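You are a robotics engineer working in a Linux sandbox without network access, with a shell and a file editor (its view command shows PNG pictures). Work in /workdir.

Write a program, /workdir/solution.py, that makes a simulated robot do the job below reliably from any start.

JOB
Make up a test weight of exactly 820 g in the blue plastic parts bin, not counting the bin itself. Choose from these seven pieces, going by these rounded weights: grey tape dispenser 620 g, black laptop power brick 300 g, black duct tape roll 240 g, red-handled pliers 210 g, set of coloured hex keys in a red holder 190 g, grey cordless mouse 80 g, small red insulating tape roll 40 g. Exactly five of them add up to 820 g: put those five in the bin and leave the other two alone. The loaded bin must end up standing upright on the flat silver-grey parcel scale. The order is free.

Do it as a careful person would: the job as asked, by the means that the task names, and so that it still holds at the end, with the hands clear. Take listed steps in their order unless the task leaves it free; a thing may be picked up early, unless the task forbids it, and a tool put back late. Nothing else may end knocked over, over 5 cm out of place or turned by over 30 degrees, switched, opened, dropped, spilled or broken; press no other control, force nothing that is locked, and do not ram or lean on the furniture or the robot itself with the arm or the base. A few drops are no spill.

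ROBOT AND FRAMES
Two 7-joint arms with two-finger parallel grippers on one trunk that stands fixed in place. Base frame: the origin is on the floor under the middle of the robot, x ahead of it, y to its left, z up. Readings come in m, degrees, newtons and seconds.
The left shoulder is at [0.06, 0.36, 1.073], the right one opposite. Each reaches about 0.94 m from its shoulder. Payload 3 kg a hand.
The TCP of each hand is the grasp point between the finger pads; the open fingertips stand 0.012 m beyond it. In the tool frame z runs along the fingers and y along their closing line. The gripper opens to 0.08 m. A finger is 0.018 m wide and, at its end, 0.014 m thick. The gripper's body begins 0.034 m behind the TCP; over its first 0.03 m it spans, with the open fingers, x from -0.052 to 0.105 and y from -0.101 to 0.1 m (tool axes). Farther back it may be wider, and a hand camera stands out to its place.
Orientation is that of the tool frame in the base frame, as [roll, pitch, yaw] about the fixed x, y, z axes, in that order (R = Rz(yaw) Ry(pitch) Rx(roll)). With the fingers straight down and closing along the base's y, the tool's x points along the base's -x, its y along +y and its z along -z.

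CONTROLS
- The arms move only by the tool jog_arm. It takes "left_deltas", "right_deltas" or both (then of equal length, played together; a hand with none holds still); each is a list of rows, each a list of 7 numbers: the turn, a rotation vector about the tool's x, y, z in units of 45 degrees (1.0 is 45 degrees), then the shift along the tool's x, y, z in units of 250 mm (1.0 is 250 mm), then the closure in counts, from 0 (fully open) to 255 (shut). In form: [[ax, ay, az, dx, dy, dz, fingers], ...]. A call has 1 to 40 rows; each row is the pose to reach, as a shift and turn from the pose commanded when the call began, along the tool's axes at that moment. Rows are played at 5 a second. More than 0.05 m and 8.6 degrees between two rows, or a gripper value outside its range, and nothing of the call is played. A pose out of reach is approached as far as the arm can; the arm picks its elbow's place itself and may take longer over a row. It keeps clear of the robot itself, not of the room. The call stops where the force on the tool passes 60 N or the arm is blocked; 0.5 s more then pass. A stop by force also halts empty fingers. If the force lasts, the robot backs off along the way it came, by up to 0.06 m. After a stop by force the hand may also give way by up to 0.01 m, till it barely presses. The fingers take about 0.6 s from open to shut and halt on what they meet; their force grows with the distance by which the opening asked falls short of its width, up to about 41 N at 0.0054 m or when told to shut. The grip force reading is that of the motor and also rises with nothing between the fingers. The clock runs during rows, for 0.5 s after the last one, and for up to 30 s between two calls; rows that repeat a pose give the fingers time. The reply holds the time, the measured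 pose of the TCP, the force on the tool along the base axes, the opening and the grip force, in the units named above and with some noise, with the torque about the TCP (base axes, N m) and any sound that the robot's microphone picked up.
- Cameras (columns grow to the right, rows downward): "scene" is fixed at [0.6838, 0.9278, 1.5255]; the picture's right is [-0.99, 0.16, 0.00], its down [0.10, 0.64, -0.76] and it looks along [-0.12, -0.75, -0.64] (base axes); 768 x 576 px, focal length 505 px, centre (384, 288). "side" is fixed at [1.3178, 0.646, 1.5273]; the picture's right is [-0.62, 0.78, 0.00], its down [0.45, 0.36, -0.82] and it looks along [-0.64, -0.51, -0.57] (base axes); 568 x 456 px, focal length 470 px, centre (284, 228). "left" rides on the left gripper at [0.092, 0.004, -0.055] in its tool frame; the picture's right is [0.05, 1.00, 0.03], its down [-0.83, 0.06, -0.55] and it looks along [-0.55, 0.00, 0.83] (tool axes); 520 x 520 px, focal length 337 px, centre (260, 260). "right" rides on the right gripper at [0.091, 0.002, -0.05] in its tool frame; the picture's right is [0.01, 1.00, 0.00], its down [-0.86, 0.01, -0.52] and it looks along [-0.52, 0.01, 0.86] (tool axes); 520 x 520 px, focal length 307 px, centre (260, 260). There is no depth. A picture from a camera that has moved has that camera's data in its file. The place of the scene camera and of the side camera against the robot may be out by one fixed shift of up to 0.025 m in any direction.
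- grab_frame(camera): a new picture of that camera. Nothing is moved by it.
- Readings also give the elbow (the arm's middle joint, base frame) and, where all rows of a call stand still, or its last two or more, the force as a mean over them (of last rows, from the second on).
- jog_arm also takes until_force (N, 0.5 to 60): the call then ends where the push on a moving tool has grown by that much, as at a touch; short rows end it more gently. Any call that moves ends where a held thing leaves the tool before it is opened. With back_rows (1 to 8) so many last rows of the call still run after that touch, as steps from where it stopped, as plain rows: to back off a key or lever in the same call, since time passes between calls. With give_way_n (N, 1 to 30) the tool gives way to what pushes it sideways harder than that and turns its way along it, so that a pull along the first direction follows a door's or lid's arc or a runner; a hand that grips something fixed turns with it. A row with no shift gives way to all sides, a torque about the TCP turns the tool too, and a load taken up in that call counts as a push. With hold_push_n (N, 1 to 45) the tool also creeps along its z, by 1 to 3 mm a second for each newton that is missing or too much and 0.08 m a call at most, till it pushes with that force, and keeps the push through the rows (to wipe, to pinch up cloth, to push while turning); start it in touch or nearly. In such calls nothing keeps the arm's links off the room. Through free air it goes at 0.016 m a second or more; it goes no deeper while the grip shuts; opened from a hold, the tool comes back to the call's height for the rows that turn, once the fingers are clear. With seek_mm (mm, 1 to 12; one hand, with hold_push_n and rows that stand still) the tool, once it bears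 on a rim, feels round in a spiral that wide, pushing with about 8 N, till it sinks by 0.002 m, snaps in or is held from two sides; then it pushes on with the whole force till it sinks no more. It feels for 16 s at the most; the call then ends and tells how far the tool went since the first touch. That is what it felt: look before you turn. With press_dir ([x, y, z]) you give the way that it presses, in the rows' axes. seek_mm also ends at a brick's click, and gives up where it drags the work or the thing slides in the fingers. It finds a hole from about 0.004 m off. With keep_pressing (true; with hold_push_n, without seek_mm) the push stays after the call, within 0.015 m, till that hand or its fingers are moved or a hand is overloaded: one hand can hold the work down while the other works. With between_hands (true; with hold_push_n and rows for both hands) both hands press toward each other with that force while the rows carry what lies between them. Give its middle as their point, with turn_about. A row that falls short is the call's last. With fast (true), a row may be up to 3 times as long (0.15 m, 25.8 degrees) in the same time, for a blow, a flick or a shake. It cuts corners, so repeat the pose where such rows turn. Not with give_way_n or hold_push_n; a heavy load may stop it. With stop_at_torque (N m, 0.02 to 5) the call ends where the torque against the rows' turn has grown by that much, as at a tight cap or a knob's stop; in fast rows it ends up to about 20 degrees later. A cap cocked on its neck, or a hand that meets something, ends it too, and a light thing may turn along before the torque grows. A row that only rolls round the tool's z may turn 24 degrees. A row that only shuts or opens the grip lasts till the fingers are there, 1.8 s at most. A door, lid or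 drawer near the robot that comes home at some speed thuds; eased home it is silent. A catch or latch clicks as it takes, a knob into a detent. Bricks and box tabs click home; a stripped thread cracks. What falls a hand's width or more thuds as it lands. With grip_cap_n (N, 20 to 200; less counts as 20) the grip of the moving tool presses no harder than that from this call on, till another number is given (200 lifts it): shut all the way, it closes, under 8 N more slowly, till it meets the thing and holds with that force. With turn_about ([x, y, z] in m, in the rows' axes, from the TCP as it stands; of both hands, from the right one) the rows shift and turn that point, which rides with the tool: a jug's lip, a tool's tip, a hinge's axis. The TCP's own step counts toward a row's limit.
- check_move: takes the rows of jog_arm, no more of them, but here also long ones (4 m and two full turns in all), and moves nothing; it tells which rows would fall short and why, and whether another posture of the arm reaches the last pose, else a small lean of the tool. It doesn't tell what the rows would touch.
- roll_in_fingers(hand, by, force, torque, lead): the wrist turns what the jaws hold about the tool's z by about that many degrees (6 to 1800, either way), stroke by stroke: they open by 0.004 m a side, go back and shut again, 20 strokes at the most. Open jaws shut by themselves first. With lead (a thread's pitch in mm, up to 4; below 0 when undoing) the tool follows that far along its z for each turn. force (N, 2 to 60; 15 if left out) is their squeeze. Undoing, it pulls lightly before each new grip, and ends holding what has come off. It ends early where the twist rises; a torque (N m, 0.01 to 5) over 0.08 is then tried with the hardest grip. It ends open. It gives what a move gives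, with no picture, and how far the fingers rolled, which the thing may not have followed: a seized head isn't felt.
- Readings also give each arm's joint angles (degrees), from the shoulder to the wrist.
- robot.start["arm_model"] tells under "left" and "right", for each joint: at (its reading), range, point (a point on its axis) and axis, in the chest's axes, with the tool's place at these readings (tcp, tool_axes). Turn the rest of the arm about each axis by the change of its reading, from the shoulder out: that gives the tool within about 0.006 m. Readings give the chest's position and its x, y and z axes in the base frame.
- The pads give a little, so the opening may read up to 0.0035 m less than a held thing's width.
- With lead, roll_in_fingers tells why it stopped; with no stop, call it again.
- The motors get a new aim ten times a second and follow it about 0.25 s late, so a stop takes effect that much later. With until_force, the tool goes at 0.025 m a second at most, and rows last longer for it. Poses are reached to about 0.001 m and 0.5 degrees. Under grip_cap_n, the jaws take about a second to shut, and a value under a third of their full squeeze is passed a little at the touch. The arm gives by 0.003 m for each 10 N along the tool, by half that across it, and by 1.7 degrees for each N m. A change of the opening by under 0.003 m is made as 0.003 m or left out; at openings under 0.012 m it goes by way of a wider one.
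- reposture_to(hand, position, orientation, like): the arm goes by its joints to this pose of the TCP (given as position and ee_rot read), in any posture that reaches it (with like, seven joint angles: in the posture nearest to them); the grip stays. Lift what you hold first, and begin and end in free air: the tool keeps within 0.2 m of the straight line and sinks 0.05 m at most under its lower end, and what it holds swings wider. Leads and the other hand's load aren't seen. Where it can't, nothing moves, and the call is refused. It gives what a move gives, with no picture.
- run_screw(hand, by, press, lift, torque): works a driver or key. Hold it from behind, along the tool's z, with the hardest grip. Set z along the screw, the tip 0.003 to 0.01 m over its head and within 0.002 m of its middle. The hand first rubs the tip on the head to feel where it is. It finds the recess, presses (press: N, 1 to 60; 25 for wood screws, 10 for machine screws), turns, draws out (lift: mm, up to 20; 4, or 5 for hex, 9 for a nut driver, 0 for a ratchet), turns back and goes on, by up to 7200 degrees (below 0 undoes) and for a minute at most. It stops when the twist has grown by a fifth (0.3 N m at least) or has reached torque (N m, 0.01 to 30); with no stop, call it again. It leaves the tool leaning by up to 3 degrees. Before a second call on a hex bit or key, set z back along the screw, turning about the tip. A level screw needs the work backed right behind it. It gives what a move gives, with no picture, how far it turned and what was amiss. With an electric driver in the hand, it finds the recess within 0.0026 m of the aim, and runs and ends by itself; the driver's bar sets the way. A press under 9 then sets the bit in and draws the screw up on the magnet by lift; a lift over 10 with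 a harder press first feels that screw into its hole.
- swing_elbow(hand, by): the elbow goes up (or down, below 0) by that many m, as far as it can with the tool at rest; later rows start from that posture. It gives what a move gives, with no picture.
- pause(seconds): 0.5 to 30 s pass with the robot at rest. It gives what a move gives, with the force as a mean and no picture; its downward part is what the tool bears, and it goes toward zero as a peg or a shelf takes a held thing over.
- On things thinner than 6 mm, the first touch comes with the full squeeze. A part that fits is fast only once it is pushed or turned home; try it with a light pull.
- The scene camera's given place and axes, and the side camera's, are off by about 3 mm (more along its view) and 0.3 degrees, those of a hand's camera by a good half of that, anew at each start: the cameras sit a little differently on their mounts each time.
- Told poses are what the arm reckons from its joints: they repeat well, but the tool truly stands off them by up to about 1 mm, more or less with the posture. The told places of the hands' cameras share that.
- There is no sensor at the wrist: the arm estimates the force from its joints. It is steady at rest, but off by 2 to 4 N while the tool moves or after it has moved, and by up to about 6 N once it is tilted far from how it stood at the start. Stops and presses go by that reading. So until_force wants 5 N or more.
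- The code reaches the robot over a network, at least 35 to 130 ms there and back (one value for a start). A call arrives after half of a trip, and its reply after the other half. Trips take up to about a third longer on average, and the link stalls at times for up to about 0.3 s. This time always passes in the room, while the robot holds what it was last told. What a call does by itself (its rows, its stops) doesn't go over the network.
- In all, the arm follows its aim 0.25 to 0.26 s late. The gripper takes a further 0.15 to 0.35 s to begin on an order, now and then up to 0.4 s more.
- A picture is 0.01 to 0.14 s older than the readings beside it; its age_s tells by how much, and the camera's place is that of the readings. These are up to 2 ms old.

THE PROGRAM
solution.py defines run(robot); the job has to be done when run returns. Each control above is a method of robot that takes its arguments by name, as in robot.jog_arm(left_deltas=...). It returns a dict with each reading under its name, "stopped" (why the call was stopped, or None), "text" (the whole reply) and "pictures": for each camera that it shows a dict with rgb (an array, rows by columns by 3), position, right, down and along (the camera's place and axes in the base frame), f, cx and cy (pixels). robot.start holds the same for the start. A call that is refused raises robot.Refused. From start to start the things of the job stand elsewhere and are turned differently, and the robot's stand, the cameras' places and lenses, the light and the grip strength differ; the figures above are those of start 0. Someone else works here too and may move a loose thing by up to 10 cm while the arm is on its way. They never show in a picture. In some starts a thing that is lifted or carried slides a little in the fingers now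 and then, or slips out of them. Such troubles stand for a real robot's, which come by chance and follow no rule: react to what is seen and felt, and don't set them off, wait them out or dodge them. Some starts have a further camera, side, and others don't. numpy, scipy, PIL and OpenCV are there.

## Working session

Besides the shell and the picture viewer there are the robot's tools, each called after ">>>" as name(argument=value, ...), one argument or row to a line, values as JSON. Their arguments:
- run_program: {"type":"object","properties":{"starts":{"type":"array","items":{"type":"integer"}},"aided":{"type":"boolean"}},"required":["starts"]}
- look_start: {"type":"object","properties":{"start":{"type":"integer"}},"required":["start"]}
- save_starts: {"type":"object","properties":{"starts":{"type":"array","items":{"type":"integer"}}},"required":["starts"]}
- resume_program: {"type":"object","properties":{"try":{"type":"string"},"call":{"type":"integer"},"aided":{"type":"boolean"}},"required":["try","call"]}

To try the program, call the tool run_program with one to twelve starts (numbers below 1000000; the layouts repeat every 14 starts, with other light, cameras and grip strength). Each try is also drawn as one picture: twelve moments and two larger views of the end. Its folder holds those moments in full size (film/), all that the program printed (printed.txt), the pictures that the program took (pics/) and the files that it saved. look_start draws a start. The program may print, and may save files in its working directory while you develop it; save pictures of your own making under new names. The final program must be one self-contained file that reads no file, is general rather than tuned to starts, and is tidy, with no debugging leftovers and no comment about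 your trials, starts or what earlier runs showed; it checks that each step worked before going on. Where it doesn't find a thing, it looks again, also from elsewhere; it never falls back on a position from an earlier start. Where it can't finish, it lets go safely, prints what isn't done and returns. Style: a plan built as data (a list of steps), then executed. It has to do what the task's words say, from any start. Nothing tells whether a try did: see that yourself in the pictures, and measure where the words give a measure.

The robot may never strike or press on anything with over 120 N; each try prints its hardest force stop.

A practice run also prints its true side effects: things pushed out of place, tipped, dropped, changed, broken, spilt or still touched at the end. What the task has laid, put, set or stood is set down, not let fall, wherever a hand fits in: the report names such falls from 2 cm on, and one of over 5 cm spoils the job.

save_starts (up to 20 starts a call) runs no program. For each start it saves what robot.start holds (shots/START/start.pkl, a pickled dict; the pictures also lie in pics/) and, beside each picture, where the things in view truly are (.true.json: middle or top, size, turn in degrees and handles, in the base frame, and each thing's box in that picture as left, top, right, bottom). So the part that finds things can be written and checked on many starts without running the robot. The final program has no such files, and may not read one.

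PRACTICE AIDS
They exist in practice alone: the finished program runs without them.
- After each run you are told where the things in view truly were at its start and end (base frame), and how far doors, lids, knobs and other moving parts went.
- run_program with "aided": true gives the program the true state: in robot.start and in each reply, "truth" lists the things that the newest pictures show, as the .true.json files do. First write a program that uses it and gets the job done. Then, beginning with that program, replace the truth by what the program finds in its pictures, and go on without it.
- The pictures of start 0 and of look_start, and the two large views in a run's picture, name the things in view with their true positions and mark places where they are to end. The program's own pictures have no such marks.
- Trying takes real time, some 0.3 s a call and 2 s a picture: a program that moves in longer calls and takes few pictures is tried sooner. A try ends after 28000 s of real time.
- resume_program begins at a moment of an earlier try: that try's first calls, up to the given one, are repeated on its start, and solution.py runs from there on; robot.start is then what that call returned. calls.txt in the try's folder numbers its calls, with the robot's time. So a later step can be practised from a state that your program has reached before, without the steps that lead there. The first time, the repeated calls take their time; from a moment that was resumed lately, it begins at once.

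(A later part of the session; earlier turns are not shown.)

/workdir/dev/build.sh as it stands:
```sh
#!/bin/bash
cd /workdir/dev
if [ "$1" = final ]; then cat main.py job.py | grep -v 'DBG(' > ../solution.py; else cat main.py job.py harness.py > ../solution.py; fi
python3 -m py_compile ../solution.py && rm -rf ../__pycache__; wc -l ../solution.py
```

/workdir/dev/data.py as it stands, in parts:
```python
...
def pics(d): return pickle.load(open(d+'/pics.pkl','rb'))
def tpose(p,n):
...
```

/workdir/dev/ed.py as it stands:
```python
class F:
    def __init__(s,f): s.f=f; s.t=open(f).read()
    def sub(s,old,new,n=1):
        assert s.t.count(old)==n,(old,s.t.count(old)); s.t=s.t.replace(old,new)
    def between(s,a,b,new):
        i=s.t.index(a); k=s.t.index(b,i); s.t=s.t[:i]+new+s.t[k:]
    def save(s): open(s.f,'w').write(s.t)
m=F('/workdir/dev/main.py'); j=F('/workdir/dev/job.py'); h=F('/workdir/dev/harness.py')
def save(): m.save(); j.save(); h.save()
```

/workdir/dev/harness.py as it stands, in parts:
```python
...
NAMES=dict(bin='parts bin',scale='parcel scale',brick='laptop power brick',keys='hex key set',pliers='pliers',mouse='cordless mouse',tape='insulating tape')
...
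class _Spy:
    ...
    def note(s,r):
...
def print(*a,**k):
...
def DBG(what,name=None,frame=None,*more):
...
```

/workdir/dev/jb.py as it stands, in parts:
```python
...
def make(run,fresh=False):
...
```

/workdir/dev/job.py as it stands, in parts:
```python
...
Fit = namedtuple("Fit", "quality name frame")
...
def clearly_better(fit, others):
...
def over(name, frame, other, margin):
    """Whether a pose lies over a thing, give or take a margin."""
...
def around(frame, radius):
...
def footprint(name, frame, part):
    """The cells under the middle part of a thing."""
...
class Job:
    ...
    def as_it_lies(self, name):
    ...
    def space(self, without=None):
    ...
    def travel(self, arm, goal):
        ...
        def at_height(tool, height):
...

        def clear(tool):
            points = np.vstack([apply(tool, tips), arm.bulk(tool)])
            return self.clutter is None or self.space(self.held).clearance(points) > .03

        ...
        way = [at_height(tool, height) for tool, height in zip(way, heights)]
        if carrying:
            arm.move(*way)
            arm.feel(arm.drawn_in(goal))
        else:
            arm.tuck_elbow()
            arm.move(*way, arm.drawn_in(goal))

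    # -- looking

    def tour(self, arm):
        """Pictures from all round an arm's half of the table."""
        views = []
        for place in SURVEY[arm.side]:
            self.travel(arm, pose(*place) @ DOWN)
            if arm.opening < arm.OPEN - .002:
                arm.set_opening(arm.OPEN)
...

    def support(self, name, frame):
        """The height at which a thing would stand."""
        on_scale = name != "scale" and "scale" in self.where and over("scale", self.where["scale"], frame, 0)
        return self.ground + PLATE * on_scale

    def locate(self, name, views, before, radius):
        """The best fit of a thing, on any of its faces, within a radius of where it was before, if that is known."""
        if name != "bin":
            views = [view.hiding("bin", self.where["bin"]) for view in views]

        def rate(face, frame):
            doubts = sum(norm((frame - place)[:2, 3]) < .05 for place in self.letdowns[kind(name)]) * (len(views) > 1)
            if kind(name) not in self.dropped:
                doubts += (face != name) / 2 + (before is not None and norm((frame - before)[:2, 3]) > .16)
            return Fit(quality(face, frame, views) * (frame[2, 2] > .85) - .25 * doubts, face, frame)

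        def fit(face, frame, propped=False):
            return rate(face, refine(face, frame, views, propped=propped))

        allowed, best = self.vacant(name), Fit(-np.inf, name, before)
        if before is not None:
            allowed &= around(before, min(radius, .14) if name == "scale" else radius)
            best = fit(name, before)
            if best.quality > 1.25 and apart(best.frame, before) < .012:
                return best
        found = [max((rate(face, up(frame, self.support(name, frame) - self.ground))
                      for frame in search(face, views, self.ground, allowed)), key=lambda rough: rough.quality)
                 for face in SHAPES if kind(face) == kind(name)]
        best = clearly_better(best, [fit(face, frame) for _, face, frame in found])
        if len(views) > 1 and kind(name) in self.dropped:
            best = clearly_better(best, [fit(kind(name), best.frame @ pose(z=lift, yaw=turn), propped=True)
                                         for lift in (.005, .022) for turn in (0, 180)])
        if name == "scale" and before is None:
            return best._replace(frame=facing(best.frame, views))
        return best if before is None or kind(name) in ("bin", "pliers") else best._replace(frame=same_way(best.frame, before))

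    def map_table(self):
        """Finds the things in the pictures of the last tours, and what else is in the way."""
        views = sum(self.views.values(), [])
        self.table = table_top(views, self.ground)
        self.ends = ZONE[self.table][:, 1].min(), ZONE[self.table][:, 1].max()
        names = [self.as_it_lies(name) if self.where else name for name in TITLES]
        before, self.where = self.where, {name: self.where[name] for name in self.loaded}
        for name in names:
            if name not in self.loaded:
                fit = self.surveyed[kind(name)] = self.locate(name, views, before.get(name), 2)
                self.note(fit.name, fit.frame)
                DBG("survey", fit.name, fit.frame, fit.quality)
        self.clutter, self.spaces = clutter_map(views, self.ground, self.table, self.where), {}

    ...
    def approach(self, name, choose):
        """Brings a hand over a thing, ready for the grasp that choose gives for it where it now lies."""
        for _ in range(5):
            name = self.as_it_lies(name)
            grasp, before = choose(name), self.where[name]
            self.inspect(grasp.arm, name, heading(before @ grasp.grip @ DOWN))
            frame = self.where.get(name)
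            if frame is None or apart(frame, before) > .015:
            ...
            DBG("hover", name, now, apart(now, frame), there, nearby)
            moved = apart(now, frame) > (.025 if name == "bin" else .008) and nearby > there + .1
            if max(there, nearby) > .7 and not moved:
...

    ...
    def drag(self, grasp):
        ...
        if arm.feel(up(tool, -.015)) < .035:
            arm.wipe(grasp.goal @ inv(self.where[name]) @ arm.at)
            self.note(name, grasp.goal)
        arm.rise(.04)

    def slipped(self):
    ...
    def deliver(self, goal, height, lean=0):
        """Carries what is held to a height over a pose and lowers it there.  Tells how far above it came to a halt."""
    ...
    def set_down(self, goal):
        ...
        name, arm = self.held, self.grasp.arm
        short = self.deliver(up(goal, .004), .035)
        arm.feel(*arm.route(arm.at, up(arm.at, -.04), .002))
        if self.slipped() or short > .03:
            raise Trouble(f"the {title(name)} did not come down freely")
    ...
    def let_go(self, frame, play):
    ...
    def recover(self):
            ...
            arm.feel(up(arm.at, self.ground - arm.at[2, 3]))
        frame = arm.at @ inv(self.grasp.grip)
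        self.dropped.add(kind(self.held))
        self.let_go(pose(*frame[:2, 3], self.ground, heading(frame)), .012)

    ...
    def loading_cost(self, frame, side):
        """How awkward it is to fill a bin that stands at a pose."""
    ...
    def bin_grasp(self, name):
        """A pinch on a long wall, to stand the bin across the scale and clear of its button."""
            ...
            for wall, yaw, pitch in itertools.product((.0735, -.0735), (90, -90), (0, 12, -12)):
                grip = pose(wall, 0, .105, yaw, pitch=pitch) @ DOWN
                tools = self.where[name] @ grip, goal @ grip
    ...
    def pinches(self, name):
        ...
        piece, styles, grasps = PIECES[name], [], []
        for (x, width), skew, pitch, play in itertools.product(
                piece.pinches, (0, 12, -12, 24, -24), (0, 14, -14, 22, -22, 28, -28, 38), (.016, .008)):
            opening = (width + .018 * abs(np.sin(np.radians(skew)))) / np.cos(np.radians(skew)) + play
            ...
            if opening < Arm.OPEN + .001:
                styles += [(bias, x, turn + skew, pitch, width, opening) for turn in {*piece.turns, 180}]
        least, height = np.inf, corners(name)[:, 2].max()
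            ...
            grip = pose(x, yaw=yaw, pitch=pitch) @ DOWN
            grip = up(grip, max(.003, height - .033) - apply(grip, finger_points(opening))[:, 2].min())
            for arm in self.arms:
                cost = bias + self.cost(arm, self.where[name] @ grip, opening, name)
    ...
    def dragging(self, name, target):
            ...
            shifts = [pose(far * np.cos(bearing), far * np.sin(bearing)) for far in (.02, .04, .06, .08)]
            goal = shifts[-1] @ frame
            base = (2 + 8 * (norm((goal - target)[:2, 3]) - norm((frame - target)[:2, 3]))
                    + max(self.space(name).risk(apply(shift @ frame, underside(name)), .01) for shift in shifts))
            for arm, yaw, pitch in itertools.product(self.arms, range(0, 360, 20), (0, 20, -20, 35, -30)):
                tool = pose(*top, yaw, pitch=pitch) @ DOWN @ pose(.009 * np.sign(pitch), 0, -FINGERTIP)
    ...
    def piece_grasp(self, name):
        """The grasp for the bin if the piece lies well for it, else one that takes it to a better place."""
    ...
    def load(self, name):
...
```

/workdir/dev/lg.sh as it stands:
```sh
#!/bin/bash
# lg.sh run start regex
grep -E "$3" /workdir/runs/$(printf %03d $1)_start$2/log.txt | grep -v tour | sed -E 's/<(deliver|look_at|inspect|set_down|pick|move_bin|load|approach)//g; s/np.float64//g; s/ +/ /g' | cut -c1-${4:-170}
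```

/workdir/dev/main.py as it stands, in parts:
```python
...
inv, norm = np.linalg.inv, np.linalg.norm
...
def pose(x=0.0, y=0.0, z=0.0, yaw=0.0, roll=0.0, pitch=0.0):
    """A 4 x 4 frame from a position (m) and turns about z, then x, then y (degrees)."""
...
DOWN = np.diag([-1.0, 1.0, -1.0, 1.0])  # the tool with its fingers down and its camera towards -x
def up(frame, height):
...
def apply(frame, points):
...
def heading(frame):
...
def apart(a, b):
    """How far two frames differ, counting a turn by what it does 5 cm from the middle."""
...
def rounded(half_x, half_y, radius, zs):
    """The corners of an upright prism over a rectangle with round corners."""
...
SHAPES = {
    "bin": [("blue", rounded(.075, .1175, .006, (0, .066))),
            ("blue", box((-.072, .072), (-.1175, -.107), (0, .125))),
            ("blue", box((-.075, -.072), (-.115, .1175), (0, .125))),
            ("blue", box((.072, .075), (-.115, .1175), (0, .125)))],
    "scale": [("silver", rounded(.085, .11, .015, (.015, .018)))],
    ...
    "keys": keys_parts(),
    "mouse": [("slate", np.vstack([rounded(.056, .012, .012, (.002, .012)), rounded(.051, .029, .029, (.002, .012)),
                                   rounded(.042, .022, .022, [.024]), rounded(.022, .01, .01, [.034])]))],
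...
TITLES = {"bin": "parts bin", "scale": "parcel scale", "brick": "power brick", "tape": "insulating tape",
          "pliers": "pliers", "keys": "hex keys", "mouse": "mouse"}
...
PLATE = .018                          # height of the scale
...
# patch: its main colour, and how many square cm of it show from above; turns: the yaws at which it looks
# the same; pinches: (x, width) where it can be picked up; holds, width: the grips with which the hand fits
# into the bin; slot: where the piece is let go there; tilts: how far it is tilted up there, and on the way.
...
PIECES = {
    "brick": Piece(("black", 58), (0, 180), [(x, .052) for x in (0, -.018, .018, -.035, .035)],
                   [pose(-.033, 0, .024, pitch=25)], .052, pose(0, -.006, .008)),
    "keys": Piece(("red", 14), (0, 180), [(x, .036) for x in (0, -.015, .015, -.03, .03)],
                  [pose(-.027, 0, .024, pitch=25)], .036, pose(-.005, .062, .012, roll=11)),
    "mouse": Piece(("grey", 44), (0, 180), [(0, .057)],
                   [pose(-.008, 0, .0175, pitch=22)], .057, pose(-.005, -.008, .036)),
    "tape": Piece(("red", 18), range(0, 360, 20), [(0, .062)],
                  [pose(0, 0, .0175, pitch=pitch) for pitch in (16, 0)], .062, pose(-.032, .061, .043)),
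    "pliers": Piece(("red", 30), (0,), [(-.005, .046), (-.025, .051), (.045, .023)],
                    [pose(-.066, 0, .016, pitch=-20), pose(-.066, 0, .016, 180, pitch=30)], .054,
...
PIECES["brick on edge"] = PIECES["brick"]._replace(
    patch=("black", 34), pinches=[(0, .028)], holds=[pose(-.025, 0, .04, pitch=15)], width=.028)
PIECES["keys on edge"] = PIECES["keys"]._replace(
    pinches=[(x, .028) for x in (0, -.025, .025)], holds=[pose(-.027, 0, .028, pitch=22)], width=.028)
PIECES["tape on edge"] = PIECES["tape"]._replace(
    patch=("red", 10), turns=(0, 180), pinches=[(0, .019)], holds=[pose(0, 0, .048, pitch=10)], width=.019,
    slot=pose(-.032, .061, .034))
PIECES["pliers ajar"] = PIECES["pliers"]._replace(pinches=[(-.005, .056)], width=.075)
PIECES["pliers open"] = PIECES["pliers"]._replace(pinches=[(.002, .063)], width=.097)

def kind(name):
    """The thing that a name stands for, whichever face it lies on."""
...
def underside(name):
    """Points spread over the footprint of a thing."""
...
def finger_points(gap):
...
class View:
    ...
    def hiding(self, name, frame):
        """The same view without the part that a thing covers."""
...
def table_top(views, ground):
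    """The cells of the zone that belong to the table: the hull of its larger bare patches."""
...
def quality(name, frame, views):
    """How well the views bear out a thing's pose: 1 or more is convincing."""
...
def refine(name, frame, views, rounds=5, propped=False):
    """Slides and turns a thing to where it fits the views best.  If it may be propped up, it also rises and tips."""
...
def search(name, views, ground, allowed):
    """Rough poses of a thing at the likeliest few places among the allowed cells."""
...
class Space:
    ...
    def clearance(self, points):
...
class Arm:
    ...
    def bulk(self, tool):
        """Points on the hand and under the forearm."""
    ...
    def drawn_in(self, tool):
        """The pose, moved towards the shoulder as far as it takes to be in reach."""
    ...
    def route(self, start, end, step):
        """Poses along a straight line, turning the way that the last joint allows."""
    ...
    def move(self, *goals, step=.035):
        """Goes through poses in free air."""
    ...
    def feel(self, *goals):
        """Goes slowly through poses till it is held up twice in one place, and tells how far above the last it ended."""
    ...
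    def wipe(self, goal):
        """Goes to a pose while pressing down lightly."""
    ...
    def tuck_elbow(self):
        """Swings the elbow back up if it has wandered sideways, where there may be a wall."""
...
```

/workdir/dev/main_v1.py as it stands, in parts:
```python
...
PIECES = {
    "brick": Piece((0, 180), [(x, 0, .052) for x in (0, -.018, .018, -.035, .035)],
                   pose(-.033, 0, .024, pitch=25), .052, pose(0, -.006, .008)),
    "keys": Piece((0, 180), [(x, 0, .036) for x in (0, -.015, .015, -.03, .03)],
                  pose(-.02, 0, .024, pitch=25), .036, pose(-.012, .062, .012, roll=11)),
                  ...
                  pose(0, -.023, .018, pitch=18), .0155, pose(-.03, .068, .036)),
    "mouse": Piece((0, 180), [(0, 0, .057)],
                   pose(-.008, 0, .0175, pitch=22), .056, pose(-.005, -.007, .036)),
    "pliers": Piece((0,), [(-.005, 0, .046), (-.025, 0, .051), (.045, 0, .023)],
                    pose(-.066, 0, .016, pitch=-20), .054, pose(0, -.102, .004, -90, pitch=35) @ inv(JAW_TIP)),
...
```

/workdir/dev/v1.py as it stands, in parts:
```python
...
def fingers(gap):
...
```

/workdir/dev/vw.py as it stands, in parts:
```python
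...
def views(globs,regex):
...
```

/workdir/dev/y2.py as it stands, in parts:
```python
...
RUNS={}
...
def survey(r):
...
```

```bash
cd /workdir/dev; python3 - <<'E'
import json,glob,collections,pickle
S=collections.defaultdict(set)
for f in glob.glob('/workdir/runs/0[12][891]_*/pics.pkl'):
    P=pickle.load(open(f,'rb'))
    for n,t in P[13]['truth'].items():
        if n in('parts bin','parcel scale','laptop power brick','hex key set','pliers','cordless mouse','insulating tape'): S[n].add(tuple(t['size']))
for n in S: print(n,S[n])
E
./lg.sh 21 109 '(pick|lift|deliver|set_down).* bin' 200 | head -12;  ./lg.sh 21 102 '^(88[3-9]|89[0-9]|9[0-3][0-9]) t' 200 | head -20; grep -E '^(88[3-9]|89[0-9]|9[0-3][0-9]) t' ../runs/021_start102/log.txt | tail -12 | cut -c1-170
```

```text
laptop power brick {(0.135, 0.052, 0.028)}
parts bin {(0.15, 0.235, 0.125)}
hex key set {(0.105, 0.036, 0.028)}
pliers {(0.173, 0.04, 0.016)}
cordless mouse {(0.059, 0.112, 0.036)}
insulating tape {(0.062, 0.062, 0.019)}
parcel scale {(0.17, 0.22, 0.018)}
 57 t165 r pick bin [734.9, -257.4, 894.7] F [-1.7, 0.0, -0.1] gap 0.0502 0.1 E336 J [3, 35, 6, 95, -5, 50, 42] 
 58 t167 r pick bin [735.2, -257.0, 895.3] F [-0.4, 0.3, 0.9] gap 0.003 37.8 E337 J [3, 35, 6, 96, -4, 49, 42] 
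 59 pic#21 r pick bin true in tool [-0.3, 72.4, -44.2] yaw -90 tilt 0 at [0.772, -0.194, 0.852] 60.0
 60 t168 r lift bin [735.3, -257.5, 923.9] F [-1.3, -1.4, -4.5] gap 0.003 38.7 E336 J [3, 32, 6, 95, -4, 53, 42] 
 61 pic#22 r lift bin true in tool [0.2, 71.6, -44.9] yaw -90 tilt 2 at [0.772, -0.196, 0.879] 59.0
 62 t173 r travel bin [797.6, -487.1, 963.5] F [-1.2, -0.3, -3.3] gap 0.0026 37.9 E430 J [-19, 44, 13, 70, -10, 67, -47] 
 63 t174 r travel bin [797.0, -485.2, 951.0] F [-0.1, -1.4, -2.2] gap 0.0026 38.3 E431 J [-19, 44, 13, 71, -10, 66, -46] 
 64 pic#23 r deliver bin true in tool [-1.9, 68.5, -74.2] yaw -91 tilt 4 at [0.75, -0.435, 0.877] 131.0
 65 t176 r deliver bin [796.5, -486.3, 938.3] F [-1.4, -0.7, -0.5] gap 0.0026 37.9 E432 J [-18, 45, 13, 71, -10, 65, -47] STOP stopped in row 5 (right hand): the force
 66 t177 r deliver bin [797.1, -485.8, 938.6] F [-1.5, -1.1, 0.8] gap 0.0026 38.3 E431 J [-18, 45, 13, 72, -10, 64, -47] STOP stopped in row 3 (right hand): the force
 67 t179 r set_down bin [796.5, -485.5, 938.3] F [0.4, -2.2, -2.7] gap 0.0026 38.5 E431 J [-18, 45, 13, 73, -10, 64, -46] STOP stopped in row 4 (right hand): the force
 68 t180 r set_down bin [797.3, -486.2, 938.2] F [-2.0, -1.5, -1.0] gap 0.0026 37.9 E431 J [-18, 45, 13, 72, -10, 64, -47] STOP stopped in row 4 (right hand): the force
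883 t1820 r travel tape on edge [726.6, -342.5, 938.1] F [0.6, -1.6, -0.4] gap 0.0014 0.0 E386 J [-12, 30, 16, 98, -9, 54, -116] STOP stopped in row 9 (right hand): the force
924 t1897 r travel bin [746.5, -430.3, 1068.9] F [0.6, 0.5, 1.2] gap 0.0798 0.0 E379 J [-11, 26, 15, 87, -36, 72, -78] 
926 t1898 r travel bin [745.0, -428.9, 1068.3] F [1.2, 0.2, -0.1] gap 0.0798 0.1 E377 J [-11, 26, 15, 87, -36, 72, -78] 
928 t1902 r travel tape on edge [700.6, -296.9, 987.8] F [0.1, -0.7, 0.9] gap 0.0798 0.1 E353 J [-7, 19, 19, 110, -44, 51, -81] 
930 t1906 r travel tape on edge [727.1, -343.7, 916.7] F [-0.6, -0.9, -1.3] gap 0.0 17.5 E412 J [-21, 33, 26, 99, -18, 52, -110] 
932 t1908 r travel tape on edge [727.1, -343.6, 916.9] F [-1.4, -1.0, -1.4] gap 0.0 17.4 E383 J [-11, 31, 14, 99, -9, 51, -115] swing_elbow ('right hand out of reach, approached as far as the arm can'
933 t1911 r travel tape on edge [699.6, -297.0, 987.5] F [1.7, -2.7, -0.4] gap 0.0 17.5 E338 J [4, 18, 8, 110, -40, 49, -84] 
934 t1912 r look_at tape on edge [699.6, -297.1, 987.4] F [1.6, -2.7, -0.4] gap 0.0798 0.2 E338 J [4, 18, 8, 110, -40, 49, -84] 
936 t1917 r travel tape on edge [725.3, -339.5, 919.0] F [-0.1, -1.6, 0.6] gap 0.0 16.9 E410 J [-17, 37, 18, 89, 7, 66, -125] 
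938 t1925 r travel tape on edge [754.1, -390.1, 988.0] F [0.1, -0.5, -0.2] gap 0.0 17.8 E391 J [-4, 44, -7, 65, 26, 91, 46] 
939 t1926 r look_at tape on edge [754.1, -390.2, 988.0] F [0.1, -0.4, -0.4] gap 0.0801 0.1 E391 J [-4, 44, -7, 65, 26, 91, 46] 
921 t1887 r travel<tour<survey  [789.7, -380.3, 1180.3] F [0.6, -1.9, 0.6] gap 0.0798 0.1 E401 J [-23, 26, 30, 74, -19, 69, -157] swing_elbow  ('right hand out of reach, 
922 t1891 r travel<tour<survey  [720.2, -419.9, 1180.1] F [1.2, 1.0, 0.2] gap 0.0798 0.1 E388 J [-17, 20, 19, 77, -16, 85, -88]  
924 t1897 r travel<look_at<inspect bin [746.5, -430.3, 1068.9] F [0.6, 0.5, 1.2] gap 0.0798 0.0 E379 J [-11, 26, 15, 87, -36, 72, -78]  
926 t1898 r travel<look_at<inspect bin [745.0, -428.9, 1068.3] F [1.2, 0.2, -0.1] gap 0.0798 0.1 E377 J [-11, 26, 15, 87, -36, 72, -78]  
928 t1902 r travel<look_at<inspect tape on edge [700.6, -296.9, 987.8] F [0.1, -0.7, 0.9] gap 0.0798 0.1 E353 J [-7, 19, 19, 110, -44, 51, -81]  
930 t1906 r travel<approach<load tape on edge [727.1, -343.7, 916.7] F [-0.6, -0.9, -1.3] gap 0.0 17.5 E412 J [-21, 33, 26, 99, -18, 52, -110]  
932 t1908 r travel<look_at<inspect tape on edge [727.1, -343.6, 916.9] F [-1.4, -1.0, -1.4] gap 0.0 17.4 E383 J [-11, 31, 14, 99, -9, 51, -115] swing_elbow  ('right hand 
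933 t1911 r travel<look_at<inspect tape on edge [699.6, -297.0, 987.5] F [1.7, -2.7, -0.4] gap 0.0 17.5 E338 J [4, 18, 8, 110, -40, 49, -84]  
934 t1912 r look_at<inspect<approach tape on edge [699.6, -297.1, 987.4] F [1.6, -2.7, -0.4] gap 0.0798 0.2 E338 J [4, 18, 8, 110, -40, 49, -84]  
936 t1917 r travel<approach<load tape on edge [725.3, -339.5, 919.0] F [-0.1, -1.6, 0.6] gap 0.0 16.9 E410 J [-17, 37, 18, 89, 7, 66, -125]  
938 t1925 r travel<look_at<inspect tape on edge [754.1, -390.1, 988.0] F [0.1, -0.5, -0.2] gap 0.0 17.8 E391 J [-4, 44, -7, 65, 26, 91, 46]  
939 t1926 r look_at<inspect<approach tape on edge [754.1, -390.2, 988.0] F [0.1, -0.4, -0.4] gap 0.0801 0.1 E391 J [-4, 44, -7, 65, 26, 91, 46]  
```

```bash
cd /workdir/dev; cat > y6.py <<'E'
from y2 import *
from multiprocessing import Pool
def M(z,l=.056,l2=.051,w=.029): return [("slate", np.vstack([rounded(l, .012, .012, z), rounded(l2, w, w, z), rounded(.042, .022, .022, [.024]), rounded(.022, .01, .01, [.034])]))]
VAR={'a':M((.002,.012)),'b':M((.008,.013)),'c':M((.011,.014)),'d':M((.008,.013),.055,.05,.028),'e':M((.012,.015),.055,.05,.028)}
def best(T,V):
    F=refine('mouse',T,V); D=inv(T)@F
    return quality('mouse',F,V),1000*apart(F,T),1000*abs(D[1,3]),abs(heading(D))
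def one(a):
    s,r=a; V,t=survey(r); N=[v for v in views(r,'look_at.* mouse [lr]')][:2]; o=[];c=[]; T=tpose(t,'mouse'); g=T[2,3]; H=[v for v in views(r,' approach.* mouse [lr]')][:2]; h=[]
    ok=table_top(V,g)&~around(T,.11)
    for n in('bin','pliers','tape','brick','scale'): ok&=~footprint(n,tpose(t,n),.9)
    W=[v.hiding('bin',tpose(t,'bin')) for v in V]
    for k,sh in VAR.items():
        SHAPES['mouse']=sh
        o.append((*best(T,W),max(quality('mouse',F,W) for F in search('mouse',W,g,ok))))
        c.append([best(tpose(v.p,'mouse'),[v]) for v in N]); h.append([best(tpose(v.p,'mouse'),[v]) for v in H])
    return o,*[list(np.array(x).reshape(len(VAR),-1,4).transpose(1,0,2)) for x in(c,h)]
with Pool(2) as p: O=p.map(one,sorted(RUNS.items()))
S=np.array([o[0] for o in O]); C=np.array(sum((o[1] for o in O),[])); H=np.array(sum((o[2] for o in O),[]))
print(sorted(RUNS)); print(np.round(S[...,0].T,1)); print(np.round(S[...,4].T,1))
for X in S,C,H:
    print('q',X[...,0].mean(0),X[...,0].min(0))
    for k in(1,2,3): print('  ',X[...,k].mean(0),X[...,k].max(0))
E
time OMP_NUM_THREADS=1 python3 y6.py
```

```text
[0, 1, 2, 3, 4, 5, 6, 7, 8, 9, 10, 11, 12, 13, 41, 100, 101, 102, 103, 104, 105, 106, 107, 108, 109, 110, 111]
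[[1.4 1.3 1.4 1.4 1.2 1.2 1.3 1.2 1.2 1.1 1.1 1.1 1.2 1.2 1.1 1.2 1.1 1.1 1.2 1.2 1.3 1.1 1.  1.3 1.1 1.2 1.2]
 [1.3 1.4 1.5 1.4 1.3 1.3 1.3 1.3 1.3 1.3 1.2 1.2 1.3 1.3 1.2 1.3 1.3 1.2 1.2 1.3 1.3 1.3 1.2 1.4 1.2 1.2 1.3]
 [1.3 1.4 1.4 1.3 1.3 1.3 1.3 1.3 1.3 1.3 1.3 1.3 1.3 1.3 1.2 1.3 1.3 1.2 1.2 1.3 1.3 1.3 1.2 1.4 1.2 1.3 1.3]
 [1.4 1.5 1.5 1.4 1.3 1.4 1.4 1.4 1.4 1.3 1.3 1.3 1.3 1.4 1.3 1.4 1.4 1.3 1.3 1.4 1.4 1.3 1.3 1.4 1.3 1.4 1.4]
 [1.3 1.5 1.4 1.3 1.3 1.3 1.4 1.3 1.4 1.3 1.3 1.3 1.2 1.3 1.2 1.4 1.4 1.3 1.3 1.3 1.3 1.3 1.3 1.4 1.3 1.4 1.3]]
[[0.5 0.5 0.5 0.7 0.5 0.5 0.4 0.4 0.5 0.3 0.5 0.4 0.4 0.4 0.4 0.4 0.5 0.4 0.4 0.4 0.4 0.5 0.4 0.4 0.5 0.4 0.5]
 [0.5 0.5 0.5 0.7 0.5 0.6 0.4 0.4 0.6 0.4 0.5 0.5 0.4 0.4 0.4 0.4 0.5 0.4 0.5 0.4 0.4 0.5 0.5 0.5 0.4 0.3 0.5]
 [0.5 0.5 0.4 0.6 0.5 0.6 0.4 0.4 0.6 0.4 0.4 0.5 0.4 0.4 0.5 0.4 0.5 0.4 0.4 0.4 0.4 0.5 0.6 0.5 0.4 0.4 0.5]
 [0.5 0.6 0.5 0.7 0.5 0.6 0.4 0.4 0.5 0.5 0.4 0.5 0.4 0.4 0.5 0.4 0.5 0.4 0.5 0.4 0.4 0.5 0.3 0.5 0.4 0.4 0.5]
 [0.5 0.4 0.5 0.7 0.6 0.6 0.4 0.4 0.5 0.4 0.4 0.5 0.4 0.5 0.5 0.4 0.5 0.4 0.5 0.4 0.5 0.5 0.5 0.5 0.4 0.4 0.5]]
q [1.21  1.292 1.28  1.372 1.335] [1.048 1.195 1.179 1.288 1.237]
   [2.767 3.516 3.797 3.332 3.566] [4.548 5.505 5.28  5.111 5.395]
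   [1.426 1.655 1.794 1.769 1.625] [3.25  4.    3.813 4.    3.437]
   [0.714 1.108 1.201 0.864 0.991] [2.795 3.354 2.795 2.562 1.992]
q [1.483 1.462 1.44  1.611 1.577] [1.114 1.143 1.109 1.324 1.296]
   [2.659 2.622 2.729 2.536 2.833] [ 7.565  6.105 10.03   8.194 10.118]
   [1.068 1.047 1.048 1.094 1.063] [3.25  2.625 2.5   2.5   2.687]
   [0.879 0.799 0.81  0.616 0.761] [3.354 3.354 4.472 3.415 4.554]
q [1.371 1.341 1.3   1.428 1.393] [1.031 1.002 0.954 1.148 1.074]
   [3.952 4.327 4.912 4.421 4.526] [ 6.955  7.802 15.554 12.44  11.554]
   [1.004 0.996 0.895 1.055 1.005] [5.312 3.25  2.5   4.    3.25 ]
   [0.928 1.178 1.594 1.084 0.993] [ 3.354  5.591 11.74   9.108  5.408]
real	1m40.568s
user	2m55.563s
sys	0m2.201s
```

```bash
cd /workdir/dev; python3 - <<'E'
from ed import *
m.sub('rounded(.056, .012, .012, (.002, .012)), rounded(.051, .029, .029, (.002, .012))','rounded(.055, .012, .012, (.006, .013)), rounded(.05, .028, .028, (.006, .013))')
# pinches with yaw
m.sub('pinches: (x, width) where it can be picked up','pinches: (x, yaw, width) of the ways to pick it up')
m.sub('[(x, .052) for x','[(x, 0, .052) for x'); m.sub('[(x, .036) for x','[(x, 0, .036) for x'); m.sub('[(0, .057)]','[(0, 0, .057)]'); m.sub('[(0, .062)]','[(0, 0, .062)]')
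m.sub('[(-.005, .046), (-.025, .051), (.045, .023)]','[(-.005, 0, .046), (-.025, 0, .051), (.045, 0, .023)]')
m.sub('pinches=[(0, .028)]','pinches=[(0, 0, .028)]'); m.sub('[(x, .028) for x','[(x, 0, .028) for x')
m.sub('''pinches=[(0, .019)], holds=[pose(0, 0, .048, pitch=10)], width=.019,
    slot''','''pinches=[(0, 0, .019), (0, 90, .062)],
    holds=[pose(0, 0, .048, pitch=10)], width=.019, slot''')
m.sub('[(-.005, .056)]','[(-.005, 0, .056)]'); m.sub('[(.002, .063)]','[(.002, 0, .063)]')
j.sub('for (x, width), skew, pitch','for (x, yaw, width), skew, pitch')
j.sub('(bias, x, turn + skew, pitch','(bias, x, yaw + turn + skew, pitch')
j.sub('''            grip = up(grip, max(.003, height - .033) - apply(grip, finger_points(opening))[:, 2].min())
''','''            fingers = apply(grip, finger_points(opening))
            grip = up(grip, max(max(.003, height - .038) - fingers[:, 2].min(),
                                self.ground + .003 - apply(self.where[name], fingers)[:, 2].min()))
''')
j.sub('''            goal = shifts[-1] @ frame
''','''            goal = self.laid_flat(name, shifts[-1] @ frame)
''')
j.sub('arm.wipe(grasp.goal @ inv(self.where[name]) @ arm.at)','arm.wipe(pose(*(grasp.goal - self.where[name])[:2, 3]) @ arm.at)')
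j.between('    def support(self, name, frame):','    def locate(','''    def laid_flat(self, name, frame):
        """A pose brought down level on the table, or on the scale if it is over that."""
        on_scale = name != "scale" and "scale" in self.where and over("scale", self.where["scale"], frame, 0)
        return pose(*frame[:2, 3], self.ground + PLATE * on_scale, heading(frame))

''')
j.sub('''        def fit(face, frame, propped=False):
            return rate(face, refine(face, frame, views, propped=propped))
''','''        def fit(face, frame):
            return rate(face, refine(face, frame, views))
''')
j.sub('quality(face, frame, views) * (frame[2, 2] > .85) - .25','quality(face, frame, views) - .25')
j.sub('''        found = [max((rate(face, up(frame, self.support(name, frame) - self.ground))
                      for frame in search(face, views, self.ground, allowed)), key=lambda rough: rough.quality)
                 for face in SHAPES if kind(face) == kind(name)]''','''        found = [max((rate(face, self.laid_flat(name, frame)) for frame in search(face, views, self.ground, allowed)),
                     key=lambda rough: rough.quality) for face in SHAPES if kind(face) == kind(name)]''')
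j.between('        if len(views) > 1 and kind(name) in self.dropped:','        if name == "scale" and before is None','')
j.sub('''    def map_table(self):''','''    def prop_up(self, name, views):
        """Checks whether a thing that has fallen rests partly on something beside it."""
        frame = self.where[name]
        if self.space(name).clearance(apply(frame, underside(name))) < .012:
            if name != "bin":
                views = [view.hiding("bin", self.where["bin"]) for view in views]
            ways = [refine(kind(name), frame @ pose(z=lift, yaw=turn), views, propped=True)
                    for lift in (.005, .022) for turn in (0, 180)]
            flat = Fit(quality(name, frame, views), name, frame)
            fit = clearly_better(flat, [Fit(quality(kind(name), way, views), kind(name), way) for way in ways if way[2, 2] > .85])
            self.surveyed[kind(name)] = fit
            self.note(fit.name, fit.frame)
            DBG("propped", fit.name, fit.frame, fit.quality, np.degrees(np.arccos(min(1, fit.frame[2, 2]))))

    def map_table(self):''')
j.sub('''        before, self.where = self.where, {name: self.where[name] for name in self.loaded}
''','''        before = {name: self.laid_flat(name, frame) for name, frame in self.where.items()}
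        self.where = {name: self.where[name] for name in self.loaded}
''')
j.sub('''        self.clutter, self.spaces = clutter_map''','''        for name in self.dropped - set(map(kind, self.loaded)):
            self.prop_up(self.as_it_lies(name), views)
        self.clutter, self.spaces = clutter_map''')
j.sub('''        frame = arm.at @ inv(self.grasp.grip)
        self.dropped.add(kind(self.held))
        self.let_go(pose(*frame[:2, 3], self.ground, heading(frame)), .012)''','''        self.dropped.add(kind(self.held))
        self.let_go(self.laid_flat(self.held, arm.at @ inv(self.grasp.grip)), .012)''')
# travel
j.between('        def clear(tool):','    # -- looking','''        def room(tool):
            points = np.vstack([apply(tool, tips), arm.bulk(tool)])
            return 1 if self.clutter is None else self.space(self.held).clearance(points)

        margin, way = .07 if self.held == "bin" else .035, [arm.at] + arm.route(arm.at, goal, .03)
        heights = [next((height for height in lowest + np.arange(0, .4, .01) if room(at_height(tool, height)) > margin),
                        lowest + .4) for tool in way]
        heights = np.maximum.accumulate(ndimage.maximum_filter1d(heights, 3 if carrying else 99))
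        way = [at_height(tool, height) for tool, height in zip(way, heights)]
        if not carrying:
            arm.tuck_elbow()
        if carrying or room(goal) < .012:
            arm.move(*way)
            arm.feel(arm.drawn_in(goal))
        else:
            arm.move(*way, arm.drawn_in(goal))

''')
j.sub('grip = pose(wall, 0, .105, yaw, pitch=pitch) @ DOWN','grip = pose(wall, 0, .105 if pitch else .097, yaw, pitch=pitch) @ DOWN')
j.sub('''        short = self.deliver(up(goal, .004), .035)
        arm.feel(*arm.route(arm.at, up(arm.at, -.04), .002))
        if self.slipped() or short > .03:''','''        short = self.deliver(up(goal, .004), .035)
        arm.feel(*arm.route(arm.at, up(arm.at, -.04), .002))
        if self.slipped() or short > (.045 if name == "bin" else .03):''')
save()
E
./build.sh; sed -n '/^# patch: its main/,/^Piece =/p' main.py
cat > y9.py <<'E'
from y2 import *
import collections
D=collections.defaultdict(list)
for s,r in sorted(RUNS.items()):
    for v in views(r,' approach<'):
        n=v.p['tag'].split(' ',1)[1]
        if n not in TITLES or v.p['truth'][NAMES[n]]['tilt']>3: continue
        T=tpose(v.p,n)
        if n=='bin': continue
        F=refine(n,T,[v]); D[n].append((apart(F,T)*1000,quality(n,T,[v]),quality(n,F,[v])-quality(n,T,[v])))
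for n in D:
    X=np.array(D[n]); print(n,len(X),'min there',X[:,1].min(),'drift>7:',X[X[:,0]>7][:,[0,2]].round(2).tolist())
E
python3 y9.py
```

```text
1378 ../solution.py
# patch: its main colour, and how many square cm of it show from above; turns: the yaws at which it looks
# the same; pinches: (x, yaw, width) of the ways to pick it up; holds, width: the grips with which the hand fits
# into the bin; slot: where the piece is let go there; tilts: how far it is tilted up there, and on the way.
# The mouse goes on the brick and the tape on the keys.  The pliers, too long to go in flat, lean on the mouse.
Piece = namedtuple("Piece", "patch turns pinches holds width slot tilts", defaults=[(0, 0)])
brick 77 min there 1.1810701388925668 drift>7: [[8.59, 0.7]]
keys 56 min there 0.7648228446651303 drift>7: []
mouse 143 min there 0.8417559080262343 drift>7: [[8.52, -0.05], [12.97, 0.22], [7.09, 0.09], [8.48, 0.16], [7.7, 0.08], [7.7, 0.07], [8.57, 0.09], [7.7, 0.06], [7.14, 0.04], [7.04, -0.05], [7.07, 0.13], [8.32, 0.02], [7.4, 0.27], [7.6, 0.05], [7.85, 0.18], [9.16, 0.05], [7.99, 0.16], [10.27, 0.17], [7.16, 0.19], [7.56, 0.12]]
tape 33 min there 1.6023080647037047 drift>7: []
pliers 58 min there 1.1205136608693267 drift>7: [[10.13, -0.03], [9.81, 0.28], [7.12, 0.23]]
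```

```bash
cd /workdir/dev; python3 - <<'E'
from ed import *
j.sub('(.025 if name == "bin" else .008) and nearby','(.025 if name == "bin" else .013) and nearby')
save()
E
./build.sh; cat > z1.py <<'E'
from jb import *
from multiprocessing import Pool
def one(run):
    job=make(run); g=job.bin_grasp('bin'); job.note('bin',g.goal); job.side=min((1,-1),key=lambda s:job.loading_cost(g.goal,s)); rng=np.random.default_rng(1); out=[]
    base={n:job.where[n] for n in('bin','scale')}
    for name in ['brick','keys','mouse','tape','pliers','tape on edge','keys on edge']:
        o=[]
        for k in range(3):
            job.where=dict(base); job.spaces={}; S=job.space(); c=g.goal[:2,3]; a=np.radians(rng.uniform(70,115)); yaw=heading(g.goal)+rng.choice([0,90,180,270])+rng.normal()*15
            for d in np.arange(.05,.4,.002):
                T=pose(*(c+d*np.array([np.cos(a),np.sin(a)])),job.ground,yaw)
                if S.clearance(apply(T,underside(name)))>.001: break
            job.note(name,T); G=job.piece_grasp(name); tool=T@G.grip; sp=job.space(name)
            o.append('%s %.1f (%d,%d)'%('load' if G.goal is None else 'pinch' if G.opening else 'drag',G.cost,1000*sp.clearance(apply(tool,finger_points(G.opening))),1000*sp.clearance(G.arm.bulk(tool))))
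        out.append('%s %-13s'%(run,name)+' | '.join(o))
    return '\n'.join(out)
if __name__=='__main__':
    with Pool(2) as p: print(*p.map(one,sys.argv[1].split(',')),sep='\n')
E
time OMP_NUM_THREADS=1 python3 z1.py 21_102,21_103,18_0,18_13
```

```text
1378 ../solution.py
21_102 brick        pinch 0.5 (48,23) | pinch 0.4 (47,27) | pinch 0.5 (34,22)
21_102 keys         pinch 0.5 (42,25) | pinch 0.5 (43,22) | drag 2.3 (11,2)
21_102 mouse        load 0.3 (27,11) | pinch 0.7 (18,19) | drag 1.7 (29,18)
21_102 tape         pinch 0.5 (31,18) | load 0.9 (25,2) | pinch 0.6 (8,19)
21_102 pliers       load 0.2 (61,43) | pinch 0.6 (47,18) | pinch 0.7 (70,23)
21_102 tape on edge pinch 1.1 (27,7) | pinch 3.0 (-3,4) | pinch 2.1 (2,-2)
21_102 keys on edge pinch 0.5 (63,21) | pinch 0.4 (59,25) | pinch 0.4 (59,26)
21_103 brick        drag 1.6 (36,26) | drag 1.6 (34,21) | drag 1.6 (39,29)
21_103 keys         drag 1.7 (28,17) | drag 1.6 (32,21) | pinch 0.4 (42,23)
21_103 mouse        drag 1.6 (36,25) | pinch 0.4 (47,23) | pinch 0.3 (36,29)
21_103 tape         load 0.3 (32,12) | pinch 0.5 (19,21) | pinch 0.5 (17,26)
21_103 pliers       drag 1.6 (23,21) | pinch 0.4 (71,53) | pinch 0.6 (73,27)
21_103 tape on edge pinch 0.5 (34,21) | pinch 0.5 (34,21) | pinch 0.5 (34,21)
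21_103 keys on edge drag 1.7 (27,16) | drag 1.6 (29,20) | drag 1.7 (29,17)
18_0 brick        pinch 0.9 (25,14) | pinch 0.9 (11,22) | pinch 0.7 (32,16)
18_0 keys         pinch 1.0 (21,15) | drag 1.4 (26,26) | load 0.0 (75,36)
18_0 mouse        drag 1.4 (49,27) | load 0.8 (23,3) | load 0.0 (10,24)
18_0 tape         load 0.0 (28,23) | load 0.2 (29,14) | pinch 0.6 (8,15)
18_0 pliers       pinch 1.1 (35,10) | pinch 0.3 (52,54) | drag 1.6 (28,17)
18_0 tape on edge pinch 0.8 (19,16) | load 0.0 (39,27) | load 0.0 (38,26)
18_0 keys on edge drag 1.5 (32,27) | pinch 1.1 (21,16) | pinch 1.1 (21,20)
18_13 brick        load 0.5 (23,7) | pinch 0.5 (31,25) | load 0.0 (19,23)
18_13 keys         pinch 0.6 (67,33) | pinch 0.7 (52,20) | pinch 0.7 (10,15)
18_13 mouse        load 0.6 (33,5) | drag 1.6 (15,29) | drag 1.8 (8,13)
18_13 tape         load 0.8 (20,2) | pinch 0.6 (13,16) | pinch 0.4 (13,23)
18_13 pliers       pinch 0.5 (69,23) | pinch 1.0 (9,10) | pinch 1.1 (37,22)
18_13 tape on edge drag 2.9 (5,-3) | pinch 1.5 (5,7) | pinch 1.7 (6,2)
18_13 keys on edge pinch 0.6 (61,33) | pinch 0.5 (42,22) | pinch 0.6 (65,28)
real	1m11.707s
user	2m15.758s
sys	0m0.550s
```

```bash
cd /workdir/dev; python3 - <<'E'
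from ed import *
j.sub('28, -28, 38)','28, -28, 38, 48)')
j.sub('(0, 20, -20, 35, -30)','(0, 20, -20, 35, -30, 48)')
save()
E
./build.sh; sed -i "s/for name in \['brick'.*/for name in sys.argv[2].split(','):/" z1.py; OMP_NUM_THREADS=1 python3 z1.py 21_102,18_13 'tape on edge,tape on edge,brick on edge'
```

```text
1378 ../solution.py
21_102 tape on edge load 1.2 (8,-2) | pinch 1.2 (18,7) | pinch 2.1 (5,-5)
21_102 tape on edge pinch 1.3 (7,6) | pinch 1.1 (18,5) | pinch 1.3 (5,4)
21_102 brick on edgepinch 0.6 (24,15) | load 0.8 (12,2) | pinch 1.4 (3,10)
18_13 tape on edge load 0.2 (19,13) | pinch 1.4 (5,4) | load 0.2 (19,15)
18_13 tape on edge load 0.5 (21,7) | pinch 0.9 (7,17) | pinch 1.9 (6,-2)
18_13 brick on edgepinch 0.5 (52,21) | drag 1.6 (7,29) | drag 2.2 (2,29)
```

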